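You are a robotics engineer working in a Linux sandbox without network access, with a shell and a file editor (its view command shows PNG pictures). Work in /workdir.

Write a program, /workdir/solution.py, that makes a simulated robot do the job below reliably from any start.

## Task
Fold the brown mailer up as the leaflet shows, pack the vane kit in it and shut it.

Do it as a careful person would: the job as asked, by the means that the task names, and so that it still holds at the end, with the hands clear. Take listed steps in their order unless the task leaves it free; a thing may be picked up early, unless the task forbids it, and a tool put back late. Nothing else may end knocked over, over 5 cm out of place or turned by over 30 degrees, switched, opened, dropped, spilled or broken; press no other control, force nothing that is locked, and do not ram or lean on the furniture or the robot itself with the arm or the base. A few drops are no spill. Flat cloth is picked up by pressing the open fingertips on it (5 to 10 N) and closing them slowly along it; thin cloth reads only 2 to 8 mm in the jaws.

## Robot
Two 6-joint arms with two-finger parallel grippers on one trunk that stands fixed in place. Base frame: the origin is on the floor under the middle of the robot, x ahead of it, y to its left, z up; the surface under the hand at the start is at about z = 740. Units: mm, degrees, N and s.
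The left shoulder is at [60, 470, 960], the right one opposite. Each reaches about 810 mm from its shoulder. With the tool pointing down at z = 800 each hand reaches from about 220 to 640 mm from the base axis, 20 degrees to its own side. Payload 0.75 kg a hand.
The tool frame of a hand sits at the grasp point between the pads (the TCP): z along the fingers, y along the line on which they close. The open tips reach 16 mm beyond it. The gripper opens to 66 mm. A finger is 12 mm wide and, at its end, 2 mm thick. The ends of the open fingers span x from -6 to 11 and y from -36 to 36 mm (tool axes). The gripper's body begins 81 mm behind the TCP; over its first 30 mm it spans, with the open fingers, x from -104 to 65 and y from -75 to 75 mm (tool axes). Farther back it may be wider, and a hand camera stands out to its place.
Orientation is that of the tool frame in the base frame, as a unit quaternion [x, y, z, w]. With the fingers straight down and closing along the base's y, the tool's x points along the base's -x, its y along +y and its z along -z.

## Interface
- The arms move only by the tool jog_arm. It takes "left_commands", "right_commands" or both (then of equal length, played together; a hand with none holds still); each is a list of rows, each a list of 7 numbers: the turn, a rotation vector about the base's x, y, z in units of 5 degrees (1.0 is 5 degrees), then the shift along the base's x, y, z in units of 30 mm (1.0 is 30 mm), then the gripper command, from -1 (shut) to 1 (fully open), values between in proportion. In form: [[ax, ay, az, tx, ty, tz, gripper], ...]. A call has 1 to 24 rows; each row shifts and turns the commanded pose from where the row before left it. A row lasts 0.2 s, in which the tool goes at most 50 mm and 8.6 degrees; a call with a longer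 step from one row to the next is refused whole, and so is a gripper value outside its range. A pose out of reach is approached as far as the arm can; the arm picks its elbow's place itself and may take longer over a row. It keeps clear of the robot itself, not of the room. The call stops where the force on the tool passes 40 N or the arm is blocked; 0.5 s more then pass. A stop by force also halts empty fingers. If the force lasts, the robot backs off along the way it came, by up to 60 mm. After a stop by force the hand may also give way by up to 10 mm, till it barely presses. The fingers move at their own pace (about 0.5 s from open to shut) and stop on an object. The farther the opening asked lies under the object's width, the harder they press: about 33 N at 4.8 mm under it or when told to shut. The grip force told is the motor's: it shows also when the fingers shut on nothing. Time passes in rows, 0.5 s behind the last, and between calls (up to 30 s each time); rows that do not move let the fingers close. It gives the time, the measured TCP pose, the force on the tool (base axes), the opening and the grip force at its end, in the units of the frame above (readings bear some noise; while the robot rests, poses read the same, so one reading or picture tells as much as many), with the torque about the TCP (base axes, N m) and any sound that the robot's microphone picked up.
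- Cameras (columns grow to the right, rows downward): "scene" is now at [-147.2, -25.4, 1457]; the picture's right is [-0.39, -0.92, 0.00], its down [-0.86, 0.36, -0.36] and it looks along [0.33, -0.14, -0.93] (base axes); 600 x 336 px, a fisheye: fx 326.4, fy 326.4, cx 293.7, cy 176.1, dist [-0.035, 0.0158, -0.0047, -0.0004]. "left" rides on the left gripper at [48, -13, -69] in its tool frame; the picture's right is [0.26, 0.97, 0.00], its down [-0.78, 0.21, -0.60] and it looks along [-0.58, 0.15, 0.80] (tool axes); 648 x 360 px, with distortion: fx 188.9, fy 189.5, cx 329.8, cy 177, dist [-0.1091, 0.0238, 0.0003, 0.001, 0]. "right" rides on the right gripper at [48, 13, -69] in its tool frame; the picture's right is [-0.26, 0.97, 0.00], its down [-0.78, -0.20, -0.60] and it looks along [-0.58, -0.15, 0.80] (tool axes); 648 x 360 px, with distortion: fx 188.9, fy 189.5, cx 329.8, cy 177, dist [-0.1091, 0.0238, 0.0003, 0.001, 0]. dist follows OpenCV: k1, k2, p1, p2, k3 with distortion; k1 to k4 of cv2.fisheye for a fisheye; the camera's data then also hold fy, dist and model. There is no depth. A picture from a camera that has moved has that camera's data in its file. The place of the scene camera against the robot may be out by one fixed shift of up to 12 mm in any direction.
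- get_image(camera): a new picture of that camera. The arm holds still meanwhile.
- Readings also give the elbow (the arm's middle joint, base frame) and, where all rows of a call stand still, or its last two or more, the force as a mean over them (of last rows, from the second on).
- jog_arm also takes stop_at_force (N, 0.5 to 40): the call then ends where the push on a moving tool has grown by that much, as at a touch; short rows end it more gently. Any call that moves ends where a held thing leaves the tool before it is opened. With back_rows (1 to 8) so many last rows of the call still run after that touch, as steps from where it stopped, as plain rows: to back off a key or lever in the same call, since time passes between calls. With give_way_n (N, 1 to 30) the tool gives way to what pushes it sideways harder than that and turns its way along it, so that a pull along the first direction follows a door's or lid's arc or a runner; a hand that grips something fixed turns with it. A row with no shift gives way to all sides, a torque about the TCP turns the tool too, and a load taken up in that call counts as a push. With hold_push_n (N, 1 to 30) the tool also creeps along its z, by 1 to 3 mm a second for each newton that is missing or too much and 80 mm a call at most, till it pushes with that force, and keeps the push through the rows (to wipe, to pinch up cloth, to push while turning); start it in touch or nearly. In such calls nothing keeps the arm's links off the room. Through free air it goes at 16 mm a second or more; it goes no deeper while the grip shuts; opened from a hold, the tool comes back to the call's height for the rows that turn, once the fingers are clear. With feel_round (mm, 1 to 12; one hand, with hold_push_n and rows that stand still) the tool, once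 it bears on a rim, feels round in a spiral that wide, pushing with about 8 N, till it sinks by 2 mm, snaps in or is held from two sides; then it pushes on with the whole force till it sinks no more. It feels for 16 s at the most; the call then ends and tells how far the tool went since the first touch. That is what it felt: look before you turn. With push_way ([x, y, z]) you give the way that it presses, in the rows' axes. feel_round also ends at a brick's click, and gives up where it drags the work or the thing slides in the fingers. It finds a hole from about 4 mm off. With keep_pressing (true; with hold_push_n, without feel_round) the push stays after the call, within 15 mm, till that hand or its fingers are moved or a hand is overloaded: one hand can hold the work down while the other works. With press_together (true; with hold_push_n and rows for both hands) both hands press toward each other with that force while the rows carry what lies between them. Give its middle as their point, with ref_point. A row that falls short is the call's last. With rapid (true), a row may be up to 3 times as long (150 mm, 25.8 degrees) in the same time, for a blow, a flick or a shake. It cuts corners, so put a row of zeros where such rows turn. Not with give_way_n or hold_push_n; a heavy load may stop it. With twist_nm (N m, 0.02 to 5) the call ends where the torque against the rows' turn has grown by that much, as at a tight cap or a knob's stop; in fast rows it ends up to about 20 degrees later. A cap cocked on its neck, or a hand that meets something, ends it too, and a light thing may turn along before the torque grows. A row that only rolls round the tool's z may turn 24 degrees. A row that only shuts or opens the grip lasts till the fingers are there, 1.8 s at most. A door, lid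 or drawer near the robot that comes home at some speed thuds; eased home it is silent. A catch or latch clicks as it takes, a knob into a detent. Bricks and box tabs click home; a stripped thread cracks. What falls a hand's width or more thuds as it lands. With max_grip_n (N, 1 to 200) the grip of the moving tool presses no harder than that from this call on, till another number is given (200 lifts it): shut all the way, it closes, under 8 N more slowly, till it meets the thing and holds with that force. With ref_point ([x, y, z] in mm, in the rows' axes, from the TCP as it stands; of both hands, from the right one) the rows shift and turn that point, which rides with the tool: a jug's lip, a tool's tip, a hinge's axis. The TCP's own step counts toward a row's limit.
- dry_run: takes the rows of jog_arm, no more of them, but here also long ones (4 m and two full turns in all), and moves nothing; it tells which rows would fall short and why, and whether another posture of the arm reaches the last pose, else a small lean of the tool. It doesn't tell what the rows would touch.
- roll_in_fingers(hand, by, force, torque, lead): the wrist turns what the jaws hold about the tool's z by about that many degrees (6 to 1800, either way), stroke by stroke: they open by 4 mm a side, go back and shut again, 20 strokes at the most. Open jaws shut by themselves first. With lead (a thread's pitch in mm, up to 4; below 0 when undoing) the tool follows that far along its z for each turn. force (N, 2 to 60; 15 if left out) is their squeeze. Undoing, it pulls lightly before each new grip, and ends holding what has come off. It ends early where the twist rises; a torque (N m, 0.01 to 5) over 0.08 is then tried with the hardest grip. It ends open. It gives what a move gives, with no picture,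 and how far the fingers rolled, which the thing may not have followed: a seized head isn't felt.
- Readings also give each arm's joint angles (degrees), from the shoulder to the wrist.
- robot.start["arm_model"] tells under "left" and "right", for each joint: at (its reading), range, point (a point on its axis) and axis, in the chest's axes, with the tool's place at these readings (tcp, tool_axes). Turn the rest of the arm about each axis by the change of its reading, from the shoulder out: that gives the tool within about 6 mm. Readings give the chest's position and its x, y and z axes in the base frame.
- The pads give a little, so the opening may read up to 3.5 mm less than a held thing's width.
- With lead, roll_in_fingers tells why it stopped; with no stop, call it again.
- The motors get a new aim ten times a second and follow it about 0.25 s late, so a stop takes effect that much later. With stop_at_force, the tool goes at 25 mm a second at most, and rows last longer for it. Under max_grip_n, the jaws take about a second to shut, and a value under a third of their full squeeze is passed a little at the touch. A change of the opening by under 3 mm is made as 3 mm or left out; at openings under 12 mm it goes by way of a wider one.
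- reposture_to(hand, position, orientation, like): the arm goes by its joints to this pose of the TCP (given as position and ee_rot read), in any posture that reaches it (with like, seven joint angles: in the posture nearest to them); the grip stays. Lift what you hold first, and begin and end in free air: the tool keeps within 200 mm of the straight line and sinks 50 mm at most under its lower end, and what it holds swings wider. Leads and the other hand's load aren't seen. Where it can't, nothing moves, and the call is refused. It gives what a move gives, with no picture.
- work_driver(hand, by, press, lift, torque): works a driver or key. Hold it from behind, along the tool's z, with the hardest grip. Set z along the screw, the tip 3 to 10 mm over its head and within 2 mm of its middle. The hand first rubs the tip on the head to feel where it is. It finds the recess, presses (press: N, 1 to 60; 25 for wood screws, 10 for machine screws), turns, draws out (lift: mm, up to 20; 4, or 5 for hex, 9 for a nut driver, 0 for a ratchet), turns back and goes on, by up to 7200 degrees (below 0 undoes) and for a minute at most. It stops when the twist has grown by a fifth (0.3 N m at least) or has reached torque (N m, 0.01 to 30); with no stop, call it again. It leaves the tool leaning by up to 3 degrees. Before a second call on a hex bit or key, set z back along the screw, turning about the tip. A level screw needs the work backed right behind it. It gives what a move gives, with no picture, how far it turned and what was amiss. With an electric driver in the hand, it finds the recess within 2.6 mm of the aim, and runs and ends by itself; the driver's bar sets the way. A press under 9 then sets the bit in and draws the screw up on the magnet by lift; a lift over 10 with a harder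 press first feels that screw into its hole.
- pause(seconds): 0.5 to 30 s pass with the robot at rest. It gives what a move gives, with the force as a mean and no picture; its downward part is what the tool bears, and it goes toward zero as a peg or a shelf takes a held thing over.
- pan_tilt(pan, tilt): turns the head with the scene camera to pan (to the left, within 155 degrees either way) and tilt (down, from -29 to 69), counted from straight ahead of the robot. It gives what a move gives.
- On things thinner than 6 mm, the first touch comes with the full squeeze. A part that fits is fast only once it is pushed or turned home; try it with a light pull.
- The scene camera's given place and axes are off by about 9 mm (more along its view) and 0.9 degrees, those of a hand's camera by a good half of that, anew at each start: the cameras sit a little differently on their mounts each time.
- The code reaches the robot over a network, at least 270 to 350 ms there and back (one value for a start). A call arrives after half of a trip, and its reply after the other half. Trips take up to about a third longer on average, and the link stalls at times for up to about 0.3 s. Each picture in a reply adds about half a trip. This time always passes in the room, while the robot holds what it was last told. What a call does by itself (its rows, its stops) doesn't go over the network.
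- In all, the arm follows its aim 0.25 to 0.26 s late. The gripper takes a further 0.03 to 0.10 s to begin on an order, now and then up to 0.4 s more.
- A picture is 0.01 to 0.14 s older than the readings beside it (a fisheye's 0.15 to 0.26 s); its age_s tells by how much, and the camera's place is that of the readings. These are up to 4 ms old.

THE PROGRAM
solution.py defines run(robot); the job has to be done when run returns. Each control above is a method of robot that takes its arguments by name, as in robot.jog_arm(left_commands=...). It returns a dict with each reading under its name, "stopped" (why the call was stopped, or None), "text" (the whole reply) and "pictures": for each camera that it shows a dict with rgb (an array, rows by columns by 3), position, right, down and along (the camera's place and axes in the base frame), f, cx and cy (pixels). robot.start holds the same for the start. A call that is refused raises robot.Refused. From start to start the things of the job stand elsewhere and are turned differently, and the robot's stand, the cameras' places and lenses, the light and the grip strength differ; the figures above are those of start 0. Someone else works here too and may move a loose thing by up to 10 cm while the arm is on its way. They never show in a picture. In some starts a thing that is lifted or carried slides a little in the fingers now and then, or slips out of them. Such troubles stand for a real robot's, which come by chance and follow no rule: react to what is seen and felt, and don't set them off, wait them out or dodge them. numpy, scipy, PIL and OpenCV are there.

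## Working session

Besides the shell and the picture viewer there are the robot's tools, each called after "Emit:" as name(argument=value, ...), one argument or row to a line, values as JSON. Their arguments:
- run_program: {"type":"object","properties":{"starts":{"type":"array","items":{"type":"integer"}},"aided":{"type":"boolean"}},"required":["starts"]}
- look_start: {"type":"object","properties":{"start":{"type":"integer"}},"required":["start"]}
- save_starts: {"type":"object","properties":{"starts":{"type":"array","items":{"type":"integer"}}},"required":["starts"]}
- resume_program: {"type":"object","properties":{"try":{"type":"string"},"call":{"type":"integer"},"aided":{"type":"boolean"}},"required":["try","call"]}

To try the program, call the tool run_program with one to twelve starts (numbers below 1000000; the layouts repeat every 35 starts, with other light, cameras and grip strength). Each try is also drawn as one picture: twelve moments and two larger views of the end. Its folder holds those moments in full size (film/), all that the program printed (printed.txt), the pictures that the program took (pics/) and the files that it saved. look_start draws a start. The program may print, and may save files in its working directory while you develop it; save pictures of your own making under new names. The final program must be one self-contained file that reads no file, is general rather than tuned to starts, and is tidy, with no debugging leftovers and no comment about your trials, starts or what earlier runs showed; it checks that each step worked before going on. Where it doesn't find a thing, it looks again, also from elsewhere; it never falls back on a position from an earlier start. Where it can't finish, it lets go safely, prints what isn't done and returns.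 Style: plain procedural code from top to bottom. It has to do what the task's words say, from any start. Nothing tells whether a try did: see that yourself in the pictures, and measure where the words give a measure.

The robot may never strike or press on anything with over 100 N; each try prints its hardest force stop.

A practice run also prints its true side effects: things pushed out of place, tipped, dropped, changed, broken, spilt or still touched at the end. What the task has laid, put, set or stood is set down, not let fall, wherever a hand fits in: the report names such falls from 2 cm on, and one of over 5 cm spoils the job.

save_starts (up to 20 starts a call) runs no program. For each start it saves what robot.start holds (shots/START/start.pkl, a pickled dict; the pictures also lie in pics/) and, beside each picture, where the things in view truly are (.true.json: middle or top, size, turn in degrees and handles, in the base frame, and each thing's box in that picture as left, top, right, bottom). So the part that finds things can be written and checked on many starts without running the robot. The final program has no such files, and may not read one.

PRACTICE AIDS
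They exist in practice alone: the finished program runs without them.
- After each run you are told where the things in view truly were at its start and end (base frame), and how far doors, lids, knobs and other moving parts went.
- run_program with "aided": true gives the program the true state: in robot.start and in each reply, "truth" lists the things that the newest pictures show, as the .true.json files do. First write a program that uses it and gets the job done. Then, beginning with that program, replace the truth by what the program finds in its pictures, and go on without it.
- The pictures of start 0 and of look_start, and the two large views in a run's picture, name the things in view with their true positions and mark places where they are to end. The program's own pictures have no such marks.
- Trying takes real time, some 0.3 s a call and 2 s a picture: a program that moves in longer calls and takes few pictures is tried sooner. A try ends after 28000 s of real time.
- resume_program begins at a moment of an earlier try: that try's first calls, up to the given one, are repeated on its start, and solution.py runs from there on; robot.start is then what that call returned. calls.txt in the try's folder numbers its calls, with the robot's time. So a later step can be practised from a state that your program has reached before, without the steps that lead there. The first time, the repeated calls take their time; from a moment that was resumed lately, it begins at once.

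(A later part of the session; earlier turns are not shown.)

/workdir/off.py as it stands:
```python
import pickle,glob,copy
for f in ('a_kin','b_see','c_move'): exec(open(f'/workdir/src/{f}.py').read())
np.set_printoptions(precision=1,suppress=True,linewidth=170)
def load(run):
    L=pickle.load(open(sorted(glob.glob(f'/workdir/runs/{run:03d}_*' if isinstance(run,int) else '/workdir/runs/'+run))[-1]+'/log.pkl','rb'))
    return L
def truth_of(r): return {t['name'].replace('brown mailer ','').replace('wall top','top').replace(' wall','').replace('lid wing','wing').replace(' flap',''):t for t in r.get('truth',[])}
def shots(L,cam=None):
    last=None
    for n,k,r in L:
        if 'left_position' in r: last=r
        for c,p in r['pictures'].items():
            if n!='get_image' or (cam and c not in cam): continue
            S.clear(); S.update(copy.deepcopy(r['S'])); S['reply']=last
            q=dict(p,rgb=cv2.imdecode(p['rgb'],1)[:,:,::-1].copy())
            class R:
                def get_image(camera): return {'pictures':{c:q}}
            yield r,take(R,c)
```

```bash
cd /workdir; python3 sm.py 74_47 433 445 rw,L,B | cut -c1-170; python3 sm.py 74_47 473 481 lw,L,B | cut -c1-170;  python3 sm.py 74_47 533 541 lw,L,B | cut -c1-170; python3 sm.py 74_36 394 441 L,T | cut -c1-150
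```

```text
== 074_start47
433 fold_wing:9 travel:13 B89 L-2 rw0 M367,1,-86 l[-29 51 219] lag[-1 -1 -4] F[-4 -4 -1] w44.1 
434 fold_wing:10 look:3 B89 L-2 rw0 M367,1,-86 left est[369.7 -7.4 -87. ] B86 L-0 rw0 0.89
435 fold_wing:11 B89 L-2 rw0 M367,1,-86 l[12 53 141] lag[0 1 -2] F[-6 -5 -1] w37.0 
436 fold_wing:12 settle:8 B89 L-2 rw0 M367,1,-86 l[11 51 137] lag[-1 -1 -6] F[5 5 0] w37.0 
437 fold_wing:12 settle:8 B89 L-2 rw0 M367,1,-86 l[11 51 135] lag[-1 -2 -8] F[8 5 -1] w37.0 
438 fold_wing:13 B90 L-0 rw0 M360,1,-86 l[11 51 136] lag[-1 -2 -7] F[5 3 0] w1.7 
439 fold_wing:15 B90 L-1 rw0 M358,2,-86 l[10 50 136] lag[-2 -2 -7] F[0 0 0] w1.7 
440 fold_flap:4 travel:13 B90 L-1 rw0 M358,3,-86 r[141 117 154] lag[3 0 -1] F[1 -8 1] w45.4 
441 fold_flap:5 look:3 B90 L-1 rw0 M358,3,-86 right est[369.3 -7.5 -86.4] B86 L-0 rw0 0.69
442 fold_wing:17 fold_flap:7 B90 L-1 rw0 M358,3,-86 r[100 94 109] lag[0 -1 -3] F[-1 2 1] w45.4 
443 fold_wing:17 fold_flap:8 B90 L-1 rw79 M357,5,-87 r[83 48 109] lag[3 2 -3] F[1 5 -2] w39.5 
444 fold_wing:17 fold_flap:10 B90 L-1 rw172 M363,10,-87 r[66 59 112] lag[8 7 0] F[12 -6 3] w2.5 TROUBLE the right wing is not in the jaws
445 draw_back:12 B90 L0 rw172 M360,18,-88 l[10 53 139] lag[-3 1 -4] F[-2 0 -2] w22.2 
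== 074_start47
473 fold_wing:7 survey:6 B90 L-0 lw-1 M353,20,-86 scene est[362.3 12.7 -86.9] B86 L-0 lw0 0.85
474 fold_wing:9 travel:13 B90 L-0 lw-1 M353,20,-86 r[28 51 226] lag[0 -2 3] F[4 -5 -1] w44.3 
475 fold_wing:10 look:3 B90 L-0 lw-1 M353,20,-86 right est[355.1 11.4 -88.9] B86 L-0 lw0 0.68
476 fold_wing:11 B90 L-0 lw-1 M353,20,-86 r[-12 53 144] lag[0 1 1] F[6 -5 0] w35.3 
477 fold_wing:13 B90 L0 lw-1 M345,21,-87 r[-13 55 144] lag[-1 2 1] F[-1 2 6] w1.9 
478 fold_wing:15 B90 L0 lw-1 M345,21,-87 r[-13 55 144] lag[-1 2 1] F[-3 4 15] w1.9 
479 fold_flap:4 travel:13 B90 L0 lw-1 M345,21,-87 l[-138 117 155] lag[0 0 -1] F[-1 -6 1] w45.8 
480 fold_flap:5 look:3 B90 L0 lw-1 M345,21,-87 left est[353.2 16.7 -87. ] B86 L-0 lw0 0.51 TROUBLE the mailer is not where it was
481 draw_back:12 B90 L0 lw-1 M345,21,-87 l[-128 124 156] lag[1 2 1] F[-2 -6 1] w65.5 
== 074_start47
533 fold_wing:11 B91 L1 lw-1 M360,11,-90 r[-10 52 144] lag[2 -1 1] F[7 -4 0] w36.9 
534 fold_wing:13 B91 L0 lw-1 M348,12,-91 r[-11 52 144] lag[1 0 1] F[6 -4 0] w1.7 
535 fold_wing:15 B90 L0 lw-1 M348,13,-91 r[-11 54 143] lag[1 2 0] F[9 -4 8] w1.7 
536 fold_flap:4 travel:13 B90 L0 lw-1 M348,13,-90 l[-138 114 156] lag[0 -2 0] F[-1 -6 0] w46.0 
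537 fold_flap:5 look:3 B90 L0 lw-1 M348,13,-90 left est[353.3 12.5 -90.1] B87 L-0 lw0 0.63
538 fold_wing:17 fold_flap:7 B90 L0 lw-1 M348,13,-90 l[-99 96 109] lag[0 0 -3] F[1 1 1] w46.0 
539 fold_wing:17 fold_flap:8 B90 L0 lw8 M348,13,-90 l[-82 45 110] lag[-2 -1 -2] F[1 4 -3] w40.1 
540 fold_wing:17 fold_flap:10 B90 L1 lw3 M347,11,-90/2 l[-64 59 115] lag[-6 8 3] F[-11 -4 5] w2.1 TROUBLE the left wing is not in the jaws
541 draw_back:12 B90 L1 lw7 M347,11,-90/1 l[-59 53 113] lag[0 1 1] F[-2 -3 2] w22.0 
== 074_start36
394 go_home:6 travel:13 L-0 T0 M365,0,-88 l[-311 -30 233] lag[-1 0 3] F[1 4 0] w66.0 r[308 -50 236] lag[-1 1 6] F[-2 3 0] w66.0 
395 shut_lid:1 survey:6 L-0 T0 M365,0,-88 scene est[372.8 -2.6 -88.3] L-15 T-12 0.87 0.84
396 steady:5 travel:13 L-0 T0 M365,0,-88 l[-119 -3 100] lag[-1 2 1] F[0 1 1] w60.0 
397 steady:6 look:3 L-0 T0 M365,0,-88 left est[372.5 -1.7 -88.2] L3 T-2 0.91
398 shut_lid:3 steady:7 L-0 T0 M365,0,-88 l[-81 -3 75] lag[2 2 2] F[-2 -3 2] w60.0 
399 steady:8 settle:8 L-0 T0 M365,0,-88 l[-82 -5 73] lag[1 0 0] F[1 1 0] w60.0 
400 steady:8 settle:8 L-0 T0 M365,0,-88 l[-83 -6 72] lag[0 -1 -1] F[2 0 0] w60.0 
401 steady:9 press:2 L-0 T0 M365,0,-88 l[-83 -6 71] lag[0 -1 0] F[1 0 2] w60.0 
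402 steady:9 press:3 L-0 T0 M365,0,-88 l[-84 -6 60] lag[-1 -1 -1] F[-1 -3 11] w60.0 
403 steady:9 press:8 L-0 T0 M365,0,-88 l[-83 -5 60] lag[0 0 -1] F[-7 -6 21] w59.7 
404 bend_tuck:3 travel:13 L-0 T0 M365,-1,-88 r[-20 52 232] lag[-1 -1 2] F[6 -5 -2] w44.0 
405 bend_tuck:4 look:3 L-0 T0 M365,-1,-88 right est[371.8 -3.6 -88.5] L3 T-1 0.90
406 shut_lid:5 bend_tuck:6 L-0 T0 M365,-1,-88 r[-18 49 175] lag[1 0 0] F[8 -7 -2] w35.0 
407 shut_lid:5 bend_tuck:8 L3 T-0 M366,-1,-88 r[-18 50 175] lag[1 2 0] F[8 -5 0] w1.9 
408 shut_lid:5 bend_tuck:10 L-43 T126 M368,-2,-86 r[-18 113 126] lag[1 1 3] F[8 -4 5] w1.9 
409 bend_tuck:11 wait:1 L-43 T126 M369,-2,-86 
410 shut_lid:5 bend_tuck:15 L-11 T75 M369,-2,-86 r[-18 57 161] lag[1 0 -1] F[-7 3 1] w1.9 
411 shut_lid:5 bend_tuck:16 L-18 T75 M369,-3,-86 r[-17 56 161] lag[2 -1 -1] F[0 0 0] w23.9 
412 shut_lid:5 bend_tuck:17 L-18 T75 M369,-3,-86 r[-19 17 174] lag[0 -2 -7] F[-5 2 -2] w23.9 
413 lower_lid:2 travel:13 L-18 T75 M369,-3,-86 r[-16 21 202] lag[-1 -1 -5] F[-6 6 1] w65.9 
414 lower_lid:3 look:3 L-18 T75 M369,-3,-86 right est[374.4 -5. -87.2] L-14 T73 0.93
415 shut_lid:6 lower_lid:5 L-18 T75 M369,-3,-86 r[-16 55 129] lag[-1 0 0] F[7 -7 -2] w65.9 
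416 shut_lid:6 lower_lid:8 L52 T75 M369,-3,-86 r[-14 -37 101] lag[1 1 -2] F[0 2 5] w65.9 
417 shut_lid:6 lower_lid:10 L52 T74 M369,-3,-86 r[-16 -29 101] lag[-1 -1 1] F[5 -4 2] w49.9 
418 shut_lid:6 lower_lid:10 L56 T89 M369,-3,-86 r[-15 -28 90] lag[0 -2 -3] F[-5 3 2] w44.3 
419 shut_lid:6 lower_lid:10 L62 T102 M369,-3,-86 r[-15 -27 81] lag[0 -3 -5] F[-5 1 1] w38.5 
420 shut_lid:6 lower_lid:10 L62 T105 M369,-3,-86 r[-15 -27 78] lag[0 2 4] F[1 -1 19] w39.2 
421 shut_lid:6 lower_lid:10 L63 T104 M369,-3,-86 r[-17 -26 80] lag[-2 6 12] F[11 -5 18] w37.8 
422 shut_lid:6 lower_lid:10 L62 T99 M369,-3,-86 r[-17 -31 77] lag[-2 14 10] F[3 4 13] w61.8 
423 shut_lid:6 lower_lid:10 L62 T99 M369,-3,-86 r[-17 -32 80] lag[-2 18 17] F[4 5 16] w62.0 
424 lower_lid:11 press:2 L65 T78 M367,-3,-87 r[-18 -38 80] lag[-3 12 15] F[-2 5 1] w60.7 
425 lower_lid:11 press:3 L85 T56 M367,-3,-87 r[-16 -48 58] lag[-1 3 2] F[-2 2 11] w60.6 
426 lower_lid:12 wait:1 L86 T52 M367,-3,-87 
427 lower_lid:13 lift_off:3 L80 T60 M367,-3,-87 r[-10 -53 66] lag[1 -1 -4] F[-4 3 -1] w60.3 
428 lower_lid:13 lift_off:4 L65 T60 M367,-3,-87 r[-1 -55 88] lag[2 -2 -6] F[-4 4 -2] w60.3 
429 shut_lid:7 lift_off:3 L65 T60 M367,-3,-87 l[-100 -7 65] lag[0 -2 -3] F[2 3 -3] w60.0 
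430 shut_lid:7 lift_off:4 L65 T60 M367,-3,-87 l[-140 -7 117] lag[-1 -3 -2] F[2 3 -2] w60.0 
431 shut_lid:8 go_home:5 L65 T60 M367,-3,-87 l[-142 -6 129] lag[-2 -1 -1] F[2 2 -3] w60.0 
432 go_home:6 travel:13 L65 T60 M367,-3,-87 l[-317 -31 230] lag[0 -2 0] F[2 4 1] w66.0 
433 see_lid:2 travel:13 L84 T61 M402,-167,-55 r[208 3 64] lag[-2 3 4] F[-3 4 0] w66.0 
434 shut_lid:11 see_lid:3 L84 T61 M402,-167,-55 right est[374.4 -5. -87.2] L96 T88 0.03
435 draw_back:12 L84 T61 M402,-167,-55 r[209 3 64] lag[-1 3 4] F[-3 4 1] w66.0 
436 draw_back:14 lift_off:3 L80 T61 M400,-174,-56 r[217 0 71] lag[-1 0 -1] F[-3 5 -2] w66.0 
437 draw_back:14 lift_off:4 L51 T61 M400,-178,-58 r[238 2 118] lag[-1 2 2] F[0 -1 -3] w66.0 
438 draw_back:16 go_home:5 L51 T61 M400,-178,-58 r[239 2 130] lag[0 2 0] F[0 -1 -3] w66.0 
439 go_home:6 travel:13 L51 T61 M400,-178,-58 r[303 -58 232] lag[1 2 2] F[-2 3 1] w66.0 
440 draw_back:18 reposture:3 L51 T61 M400,-178,-58 
441 draw_back:18 reposture:3 L51 T61 M400,-178,-58 
```

```bash
cd /workdir && ls && wc -l src/*.py && cat mk.sh && cat src/a_kin.py
```

```text
__pycache__
all.py
cam.py
clear.py
d1.py
d2.py
dev.py
e1.py
e10.py
e11.py
e12.py
e13.py
e14.py
e15.py
e16.py
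e17.py
e18.py
e19.py
e2.py
e20.py
e21.py
e22.py
e23.py
e24.py
e25.py
e3.py
e4.py
e5.py
e6.py
e6b.py
e7.py
e8.py
e9.py
ecommon.py
em.py
f1.py
f2.py
f3.py
f4.py
f5.py
fake.py
fit0.py
fit1.py
kin.py
lagv.py
lg.py
mk.sh
mont.py
off.py
ov.py
pe.py
pe2.py
pics
pr.py
runs
servo.py
servo2.py
shots
sm.py
solution.py
src
src_v1
src_v2
start0
stiff.py
t1.py
t_blank.py
t_kit.py
tips.py
tips2.py
top.py
topall.py
tr.py
v
  161 src/a_kin.py
  319 src/b_see.py
  236 src/c_move.py
  176 src/d_prep.py
  204 src/e_fold.py
  101 src/f_ears.py
  106 src/g_sides.py
   71 src/h_pack.py
  106 src/i_lid.py
   57 src/j_run.py
   72 src/z_dev.py
 1609 total
cat src/a_*.py src/b_*.py src/c_*.py $(ls src/[d-y]_*.py 2>/dev/null) src/z_dev.py $1 > solution.py; python3 -m py_compile solution.py; date
import re
from collections import namedtuple

import numpy as np
import cv2
from scipy.ndimage import map_coordinates
from scipy.optimize import least_squares
from scipy.spatial.transform import Rotation

# ---------------------------------------------------------------- geometry

TABLE = 740.0
HANDS = ('left', 'right')
SIDE = {'left': 1.0, 'right': -1.0}
OTHER = {'left': 'right', 'right': 'left'}
SENSE = {'left': np.array([-1, 1, 1, -1, 1, -1]), 'right': np.ones(6)}
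UPPER_ARM, ELBOW_OFFSET, FOREARM, WRIST_TO_TCP = 300.0, 59.55, 300.0, 199.8
FLANGE = np.array([[0, 0, 1.0], [0, 1, 0], [-1, 0, 0]])
TIP = np.array([3.0, 0.0, 16.0])


def rx(a):
    c, s = np.cos(np.radians(a)), np.sin(np.radians(a))
    return np.array([[1, 0, 0], [0, c, -s], [0, s, c]])


def ry(a):
    c, s = np.cos(np.radians(a)), np.sin(np.radians(a))
    return np.array([[c, 0, s], [0, 1, 0], [-s, 0, c]])


def rz(a):
    c, s = np.cos(np.radians(a)), np.sin(np.radians(a))
    return np.array([[c, -s, 0], [s, c, 0], [0, 0, 1]])


def rotvec(R):
    return Rotation.from_matrix(R).as_rotvec(degrees=True)


def rotmat(v):
    return cv2.Rodrigues(np.radians(np.asarray(v, float)))[0]


def unit(v):
    v = np.asarray(v, float)
    return v / np.linalg.norm(v)


def wrap(a, span=360.0):
    return (a + span / 2) % span - span / 2


def shoulder(hand):
    return np.array([60.0, 470.0 * SIDE[hand], 960.0])


def forward(hand, q):
    """TCP place and axes for the six joint angles."""
    R = rz(q[0]) @ ry(q[1])
    p = shoulder(hand) + R @ [ELBOW_OFFSET, 0, UPPER_ARM]
    R = R @ ry(q[2] - 90)
    p = p + R @ [FOREARM, 0, 0]
    R = R @ rx(q[3]) @ ry(q[4])
    return p + R @ [WRIST_TO_TCP, 0, 0], R @ rx(q[5]) @ FLANGE


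def inverse(hand, p, R, near=None):
    """Joint angles for a TCP pose, elbow up, with the wrist bent forward or else as near as may be to given angles."""
    w = p - WRIST_TO_TCP * R[:, 2] - shoulder(hand)
    flat, far = np.hypot(w[0], w[1]), np.linalg.norm(w)
    upper = np.hypot(UPPER_ARM, ELBOW_OFFSET)
    skew = np.arctan2(ELBOW_OFFSET, UPPER_ARM)
    at_shoulder = np.arccos(np.clip((upper**2 + far**2 - FOREARM**2) / (2 * upper * far), -1, 1))
    at_elbow = np.arccos(np.clip((upper**2 + FOREARM**2 - far**2) / (2 * upper * FOREARM), -1, 1))
    arm = np.degrees([np.arctan2(w[1], w[0]), np.pi / 2 - np.arctan2(w[2], flat) - at_shoulder - skew,
                      np.pi - at_elbow + skew])
    M = (rz(arm[0]) @ ry(arm[1] + arm[2] - 90)).T @ R @ FLANGE.T
    wrist = np.degrees([np.arctan2(M[1, 0], -M[2, 0]), np.arccos(np.clip(M[0, 0], -1, 1)),
                        np.arctan2(M[0, 1], M[0, 2])])
    if near is not None:
        turns = [wrap(w - near[3:]) for w in (wrist, wrist * [1, -1, 1] + [180, 0, 180])]
        wrist = near[3:] + min(turns, key=np.linalg.norm)
    return np.r_[arm, wrist]


# ---------------------------------------------------------------- the mailer
# Its own axes: x to the right along the front wall, y toward the lid, z up, origin under the base's middle.

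CARD = 2.7
# Where the mailer is put (x, y and turn) to pry its front up, to break its back crease and for the rest; where the kit waits.
FIRST_PLACE = np.array([352.0, 0.0, -145.0])
SECOND_PLACE = np.array([327.0, -10.0, -113.0])
WORK_PLACE = np.array([378.0, 0.0, -90.0])
KIT_PLACE = np.array([470.0, -330.0])


def mailer_panels():
    """name -> (parent, point on the crease, axis of the crease, outline of the flat panel)"""
    def mirrored(half):
        return half + [(-x, y) for x, y in half[::-1]]

    panels = {
        'base': (None, (0, 0), (1, 0), mirrored([(88.3, -52.5), (88.3, 52.5)])),
        'front': ('base', (0, -52.5), (-1, 0),
                  mirrored([(4, -95.5), (9, -100), (11, -105.4), (84.9, -105.4), (84.9, -52.5)])),
        'back': ('base', (0, 52.5), (1, 0), mirrored([(84.9, 52.5), (84.9, 105.4)])),
        'lid': ('back', (0, 105.4), (1, 0), mirrored([(77.1, 105.4), (77.1, 207)])),
        'tuck': ('lid', (0, 207), (1, 0), mirrored([(72, 207), (72, 233), (70.2, 241.3), (64.3, 249.3), (54.3, 253.5)])),
    }
    ear = [(84.9, 55.5), (129.5, 55.5), (132.4, 58.3), (132.4, 88), (107, 102.3), (84.9, 103.3)]
    right = {
        'outer': ('base', 88.3, [(88.3, -54), (141.3, -54), (141.3, 54), (88.3, 54)]),
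        'top': ('outer', 141.3, [(141.3, -50), (148.2, -49.8), (148.2, 49.8), (141.3, 50)]),
        'inner': ('top', 148.2, [(148.2, -49.8), (198.6, -46.6), (198.6, -36.5), (200.3, -35.5), (200.3, -20), (198.6, -19),
                                 (198.6, 19), (200.3, 20), (200.3, 35.5), (198.6, 36.5), (198.6, 46.6), (148.2, 49.8)]),
        'front ear': ('front', 84.9, [(x, -y) for x, y in ear[::-1]]),
        'back ear': ('back', 84.9, ear),
        'wing': ('lid', 77.1, [(77.1, 107.5), (83, 108.8), (95.3, 116.5), (106.6, 128.4), (120.2, 150.3), (120.2, 185.2),
                               (77.1, 200.5)]),
    }
    for side, s in (('left', -1), ('right', 1)):
        for name, (parent, x, outline) in right.items():
            parent = f'{side} {parent}' if parent in right else parent
            panels[f'{side} {name}'] = (parent, (s * x, 0), (0, -s), [(s * u, v) for u, v in outline[::s]])
    return panels


PANELS = mailer_panels()
CREASES = list(PANELS)[1:]


def panel_frames(angles, lying='base'):
    """name -> (R, t) that take a point of the flat blank to its folded place, with one panel lying where it was."""
    frames = {'base': (np.eye(3), np.zeros(3))}
    for name, angle in zip(CREASES, angles):
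        parent, point, axis, _ = PANELS[name]
        pivot = np.array([*point, CARD / 2])
        turn = rotmat(np.array([*axis, 0.0]) * angle)
        R, t = frames[parent]
        frames[name] = (R @ turn, R @ (pivot - turn @ pivot) + t)
    level, place = frames[lying]
    return {name: (level.T @ R, level.T @ (t - place)) for name, (R, t) in frames.items()}


def outline_samples(step=4.0):
    """Points along every panel's rim: panel number, flat place, outward direction, and whether it is clear of corners."""
    rows = []
    for k, (_, _, _, outline) in enumerate(PANELS.values()):
        corners = np.array(outline, float)
        for a, b in zip(corners, np.roll(corners, -1, 0)):
            length = np.linalg.norm(b - a)
            n = int(np.ceil(length / step))
            for i in range(n):
                rows.append([k, *(a + (b - a) * i / n), (b[1] - a[1]) / length, (a[0] - b[0]) / length, i > 0])
    rows = np.array(rows)
    return rows[:, 0].astype(int), rows[:, 1:3], rows[:, 3:5], rows[:, 5] > 0


RIM_PANEL, RIM_PLACE, RIM_OUT, RIM_PLAIN = outline_samples()
```

```bash
cd /workdir && cat src/b_see.py
```

```text
# ---------------------------------------------------------------- what is known
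# One vector holds every estimate, with one covariance: each arm's joint errors, the scene camera's error,
# the mailer's place and turn, its crease angles, and the passing error of the camera in use.

JOINTS = {'left': slice(0, 6), 'right': slice(6, 12)}
HEAD, PLACE, ANGLES, JITTER = slice(12, 18), slice(18, 21), slice(21, 37), slice(37, 43)
CAMERA_AXES = np.array([[0.2558, -0.7764, -0.576], [0.9667, 0.2058, 0.1519], [0.0006, -0.5957, 0.8032]])

S = {}


def start_state(robot):
    spread = np.r_[[0.7, 1.0, 1.0, 2.5, 2.5, 2.5] * 2, [6, 6, 9, 0.7, 0.7, 0.7], [20, 20, 5], [0.05] * 16, [1] * 6]
    S.update(x=np.zeros(43), P=np.diag(spread**2), lying='base', reply=robot.start, head=None, white={}, mount={}, aim={},
             goal={}, sent={}, lead={}, trail={}, push={}, grip={}, clicks=0, done=set(), carrying=False)
    S['x'][PLACE] = WORK_PLACE
    for hand in HANDS:
        flip = np.diag([1, SIDE[hand], 1])
        S['mount'][hand] = (flip @ [47.5, -13.0, -69.6], flip @ CAMERA_AXES @ np.diag([SIDE[hand], 1, 1]))
        S['grip'][hand] = 1.0
        S['trail'][hand] = np.array([[0.25, 1.8, 0.6, 0.35, 0.35, 0.4], [-0.25, -0.4, -0.3, -0.35, -0.35, -0.4]])
        rest_where_it_is(hand)


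def reading(hand):
    reply = S['reply']
    return np.array(reply[hand + '_position'], float), Rotation.from_quat(reply[hand + '_ee_rot']).as_matrix()


def width(hand):
    return S['reply'][hand + '_gripper_width']


def joints(hand):
    return inverse(hand, *reading(hand), np.delete(S['reply'][hand + '_joint angles'], 2) * SENSE[hand])


def mailer_pose(x=None):
    px, py, turn = (S['x'] if x is None else x)[PLACE]
    return np.array([px, py, TABLE]), rz(turn)


def angle(name):
    return S['x'][ANGLES][CREASES.index(name)]


def forget(index, spread):
    """Cuts estimates loose from the others and gives them a new spread."""
    for i, s in zip(index, np.broadcast_to(spread, len(index))):
        S['P'][i, :] = S['P'][:, i] = 0
        S['P'][i, i] = s * s


def expect(name, value, spread):
    i = ANGLES.start + CREASES.index(name)
    S['x'][i] = value
    forget([i], spread)


def may_have_moved(mm, degrees):
    S['P'][PLACE, PLACE] += np.diag([mm * mm, mm * mm, degrees * degrees])


# ---------------------------------------------------------------- cameras

def project(pic, pts):
    """Pixels of points that are given in the camera's own axes."""
    z = np.maximum(pts[..., 2], 1.0)
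    x, y = pts[..., 0] / z, pts[..., 1] / z
    k, r2 = pic['dist'], x * x + y * y
    if pic['model'] == 'fisheye':
        r = np.sqrt(r2) + 1e-9
        t = np.arctan(r)
        s = t * (1 + k[0] * t**2 + k[1] * t**4 + k[2] * t**6 + k[3] * t**8) / r
        u, v = x * s, y * s
    else:
        near = np.minimum(r2, 6.0)
        s = 1 + k[0] * near + k[1] * near**2
        u = x * s + 2 * k[2] * x * y + k[3] * (r2 + 2 * x * x)
        v = y * s + k[2] * (r2 + 2 * y * y) + 2 * k[3] * x * y
    return np.stack([pic['f'] * u + pic['cx'], pic['fy'] * v + pic['cy']], -1)


def take(robot, camera):
    pic = dict(robot.get_image(camera=camera)['pictures'][camera], name=camera)
    if camera in HANDS:
        pic['joints'] = joints(camera)
    rgb = cv2.GaussianBlur(pic['rgb'].astype(np.float32), (0, 0), 0.7)
    red, blue, light = rgb[..., 0], rgb[..., 2], rgb.max(2)
    plain = (light > 0.7 * np.percentile(light, 90)) & (np.abs(red - blue) < 0.25 * light)
    if camera not in S['white']:
        S['white'][camera] = np.median(rgb[plain], 0)
    rgb = rgb / S['white'][camera]
    light, brown = rgb.max(2), rgb[..., 0] - rgb[..., 2]
    vote = (np.where(brown > 0.22 * light, 1, -1) * (light > 0.4)).astype(np.float32)
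    return dict(pic, light=light, brown=brown, vote=vote, blue=rgb[..., 2] - rgb[..., :2].max(2))


def camera_pose(pic, x=None):
    x = S['x'] if x is None else x
    if pic['name'] == 'scene':
        R = np.column_stack([pic['right'], pic['down'], pic['along']]) @ rotmat(x[HEAD][3:])
        p = pic['position'] + R @ x[HEAD][:3]
    else:
        hand = pic['name']
        p, R = forward(hand, pic['joints'] + x[JOINTS[hand]])
        p, R = p + R @ S['mount'][hand][0], R @ S['mount'][hand][1]
    return p + x[JITTER][:3], rotmat(x[JITTER][3:]) @ R


def pixels(pic, points, x=None):
    p, R = camera_pose(pic, x)
    return project(pic, (points - p) @ R)


def sample(image, uv, outside=0.0):
    return map_coordinates(image, [uv[..., 1], uv[..., 0]], order=1, cval=outside)


def finger_edges():
    """Points on the outline of the open fingertips in the tool's axes, each with the way its edge runs."""
    points, runs = [], []
    for s in (-1, 1):
        a, b = np.array([-1.8, 33 * s, 16]), np.array([8.4, 33.15 * s, 16])
        from_a, from_b = np.array([-0.32, 0.08 * s, -1]), np.array([0.2, 0.43 * s, -1])
        for t in np.arange(2, 26, 1.5):
            points += [a + from_a * t, b + from_b * t]
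            runs += [-from_a * s, from_b * s]
        for t in np.arange(0.2, 0.81, 0.075):
            points.append(a + (b - a) * t)
            runs.append(unit(b - a) * s)
    return np.array(points), np.array(runs)


def find_mount(pic):
    """Finds where the camera sits on the hand from the open fingertips in its picture."""
    hand = pic['name']
    place, axes = S['mount'][hand]
    points, runs = finger_edges()

    def seen(shift):
        return project(pic, (points - place - shift[..., None, :]) @ axes)

    run = project(pic, (points + 0.1 * runs - place) @ axes) - seen(np.zeros(3))
    out = np.c_[run[:, 1], -run[:, 0]] / np.linalg.norm(run, axis=1)[:, None]
    dark = np.minimum(pic['light'], 0.6)
    best = np.zeros(3)
    for step, count, gap, blur in ((1.5, 10, 2.5, 1.5), (0.5, 4, 1.2, 0.7), (0.15, 4, 0.8, 0.4)):
        span = np.arange(-count, count + 1) * step
        shifts = best + np.stack(np.meshgrid(span, span, span), -1).reshape(-1, 3)
        uv, image = seen(shifts), cv2.GaussianBlur(dark if step > 0.2 else pic['light'], (0, 0), blur)
        score = (sample(image, uv + gap * out) - sample(image, uv - gap * out)).mean(1)
        best = shifts[score.argmax()]
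    uv = seen(best)
    contrast = sample(dark, uv + 2.5 * out) - sample(dark, uv - 2.5 * out)
    if np.mean(contrast > 0.1) < 0.75:
        return False
    S['mount'][hand] = (place + best, axes)
    return True


# ---------------------------------------------------------------- following the mailer in pictures

def folded(x, panel, flat):
    """Base-frame places of points of the flat blank."""
    frames = panel_frames(x[ANGLES], S['lying']).values()
    R, t = np.array([f[0] for f in frames]), np.array([f[1] for f in frames])
    origin, axes = mailer_pose(x)
    return (np.einsum('nij,nj->ni', R[panel], flat) + t[panel]) @ axes.T + origin


def silhouette(pic, x):
    """The mailer's expected outline: the rim points on it, their pixels, the outward directions, and its mask."""
    faces = [np.c_[RIM_PLACE, np.full(len(RIM_PLACE), z)] for z in (0.0, CARD)]
    under, over = [pixels(pic, folded(x, RIM_PANEL, f), x) for f in faces]
    along = pixels(pic, folded(x, RIM_PANEL, faces[1] + np.c_[-RIM_OUT[:, 1], RIM_OUT[:, 0], 0 * RIM_PANEL]), x) - over
    stretch = np.linalg.norm(along, axis=1) + 1e-9
    out = np.c_[along[:, 1], -along[:, 0]] / stretch[:, None]
    mask = np.zeros(pic['light'].shape, np.uint8)
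    for k in range(len(PANELS)):
        rims = [np.round(np.clip(uv[RIM_PANEL == k], -3000, 3000) * 8).astype(np.int32) for uv in (under, over)]
        for rim in rims + [(rims[0] + rims[1]) // 2]:
            cv2.fillPoly(mask, [rim], 1, shift=3)
    mask = mask.astype(np.float32)
    found = []
    for way in (out, -out):
        upper = ((over - under) * way).sum(1) > 0
        uv = np.where(upper[:, None], over, under)
        free = sum(sample(mask, uv + d * way, 1.0) for d in (2.0, 3.5, 5.0)) < 0.3
        keep = np.flatnonzero(free & (sample(mask, uv - 2 * way) > 0.7) & RIM_PLAIN & (stretch > 0.12))
        found.append((RIM_PANEL[keep], np.where(upper[:, None], faces[1], faces[0])[keep], uv[keep], way[keep]))
    return [np.concatenate(part) for part in zip(*found)] + [mask]


def card_edges(pic, uv, out, reach):
    """How far along each outward direction the card gives way to the table, and whether such an edge was found."""
    steps = np.arange(-np.ceil(reach.max()) - 3, np.ceil(reach.max()) + 3.1, 0.5)
    line = uv[:, None] + steps[:, None] * out[:, None]
    brown, light = sample(pic['brown'], line), sample(pic['light'], line)
    fall = brown[:, 4:-8] - brown[:, 8:-4]
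    inside, outside = brown[:, :-12], brown[:, 12:]
    good = (inside > 0.22 * light[:, :-12]) & (inside > 0.09) & (outside < 0.17 * light[:, 12:]) & (light[:, 12:] > 0.45)
    steps = steps[6:-6]
    score = fall * good * (np.abs(steps) <= reach[:, None]) * (1 - 0.4 * (steps / reach[:, None])**2)
    rows, best = np.arange(len(uv))[:, None], score.argmax(1)[:, None]
    around = np.clip(best + np.arange(-3, 4), 0, len(steps) - 1)
    weight = np.maximum(fall[rows, around] - 0.4 * fall[rows, best], 0) + 1e-9
    return (weight * steps[around]).sum(1) / weight.sum(1), score.max(1) > 0.03


def track(pic, rounds=9):
    """Brings the estimates into line with the mailer's outline in a picture. Gives the share of it that fits."""
    S['x'][JITTER] = 0
    forget(range(JITTER.start, JITTER.stop), [0.6] * 3 + [0.2] * 3)
    if pic['name'] in HANDS:
        S['P'][JOINTS[pic['name']], JOINTS[pic['name']]] += np.eye(6) * 0.07**2
    prior, x = S['x'], S['x'].copy()
    known = np.linalg.inv(S['P'])
    P = S['P']
    active = np.r_[HEAD if pic['name'] == 'scene' else JOINTS[pic['name']], PLACE, ANGLES, JITTER]
    for i in range(rounds):
        panel, flat, uv, out, _ = silhouette(pic, x)
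        if len(uv) < 10:
            return 0.0
        J = np.zeros((len(uv), len(x)))
        for j in active:
            nudged = x.copy()
            nudged[j] += 0.02
            J[:, j] = ((pixels(pic, folded(nudged, panel, flat), nudged) - uv) * out).sum(1) / 0.02
        doubt = np.sqrt(np.einsum('ni,ij,nj->n', J, S['P'], J)) * 0.62**i
        miss, found = card_edges(pic, uv, out, np.clip(2.5 + 2.5 * doubt, 2.5, 40))
        step = np.zeros(len(x))
        for _ in range(4):
            weight = found / (1 + ((miss - J @ step) / (0.7 + doubt))**2) / (1.5 + doubt)**2
            P = np.linalg.inv(known + J.T @ (weight[:, None] * J))
            step = P @ (J.T @ (weight * miss) + known @ (prior - x))
        x = x + step
    visible = (sample(pic['light'], uv + 3 * out) > 0.45) & (sample(pic['light'], uv - 3 * out) > 0.3)
    fits = found & (np.abs(miss) < 1.5)
    share = (fits & visible).sum() / (visible.sum() + 10.0)
    if share > 0.4:
        S.update(x=x, P=P)
    return share


def from_above(pic, height, xs, ys):
    """Pixels of a level grid, for looking at the picture as a map."""
    X, Y = np.meshgrid(xs, ys, indexing='ij')
    return pixels(pic, np.stack([X, Y, np.full_like(X, height)], -1))


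def find_mailer(pic):
    """Searches the whole table for the mailer's shape as it is folded now."""
    cell = 5.0
    xs, ys = np.arange(-200, 1000, cell), np.arange(-700, 800, cell)
    vote = sample(pic['vote'], from_above(pic, TABLE, xs, ys))
    eye, x = camera_pose(pic)[0], S['x'].copy()
    best = (-1.0,)
    for turn in np.arange(-180, 180, 3.0):
        x[PLACE.stop - 1] = turn
        rim = folded(x, RIM_PANEL, np.c_[RIM_PLACE, np.zeros(len(RIM_PLACE))]) - eye
        cast = (eye + rim * (TABLE - eye[2]) / rim[:, 2:])[:, :2] - x[PLACE][:2]
        shape = np.zeros((121, 121), np.uint8)
        for k in range(len(PANELS)):
            cv2.fillPoly(shape, [np.round((cast[RIM_PANEL == k, ::-1] / cell + 60) * 8).astype(np.int32)], 1, shift=3)
        template = 2.0 * shape - cv2.dilate(shape, np.ones((7, 7)))
        score = cv2.matchTemplate(vote, template.astype(np.float32), cv2.TM_CCORR) / np.abs(template).sum()
        i, j = np.unravel_index(score.argmax(), score.shape)
        best = max(best, (score[i, j], xs[i + 60], ys[j + 60], turn))
    if best[0] > 0.35:
        S['x'][PLACE] = best[1:]
        forget(range(PLACE.start, PLACE.stop), [15, 15, 3])


def find_bend(pic, names):
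    """Picks the bend of these creases, all alike, with which the mailer best covers what is brown in a picture."""
    def likeness(bend):
        x = S['x'].copy()
        x[[ANGLES.start + CREASES.index(name) for name in names]] = bend
        return (silhouette(pic, x)[-1] * pic['vote']).sum() - 1.5 * abs(bend - angle(names[0]))

    best = max([angle(names[0]), *range(-18, 97, 6)], key=likeness)
    for name in names:
        expect(name, best, 5)


KIT = np.array([86.0, 48.0, 26.0])


def find_kit(pic, floor=TABLE):
    """Place and turn of the blue box with the white label, or None."""
    blue = ((pic['blue'] > 0.1) & (pic['blue'] > 0.2 * pic['light'])).astype(np.uint8)
    count, labels = cv2.connectedComponents(cv2.dilate(blue, np.ones((5, 5))))
    xs, ys = np.arange(50, 750, 8.0), np.arange(-550, 550, 8.0)
    grid = from_above(pic, floor + KIT[2] / 2, xs, ys)
    corners = np.array([[x, y, z] for x in (-0.5, 0.5) for y in (-0.5, 0.5) for z in (0, 1)]) * KIT
    ways = np.array([rz(a)[:2, 0] for a in range(0, 360, 12)]).T
    best = (0.04, None)
    for k in range(1, count):
        blob = np.argwhere((labels == k) & (blue > 0))[:, ::-1]
        if len(blob) < 50:
            continue
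        inside = cv2.fillConvexPoly(np.zeros_like(blue), cv2.convexHull(blob.astype(np.int32)), 1)
        gap = np.linalg.norm(grid - blob.mean(0), axis=2)
        if not 0.15 < blue[inside > 0].mean() < 0.85 or gap.min() > 12:
            continue
        i, j = np.unravel_index(gap.argmin(), gap.shape)
        extent = (blob @ ways).max(0)

        def miss(kit):
            short = (pixels(pic, corners @ rz(kit[2]).T + [kit[0], kit[1], floor]) @ ways).max(0) - extent
            return short - 0.75 * short.mean()

        for turn in (0, 60, 120):
            fit = least_squares(miss, [xs[i], ys[j], turn], loss='soft_l1')
            error = np.sqrt(np.mean(fit.fun**2) / inside.sum())
            if error < best[0]:
                best = (error, fit.x)
    return best[1]
```

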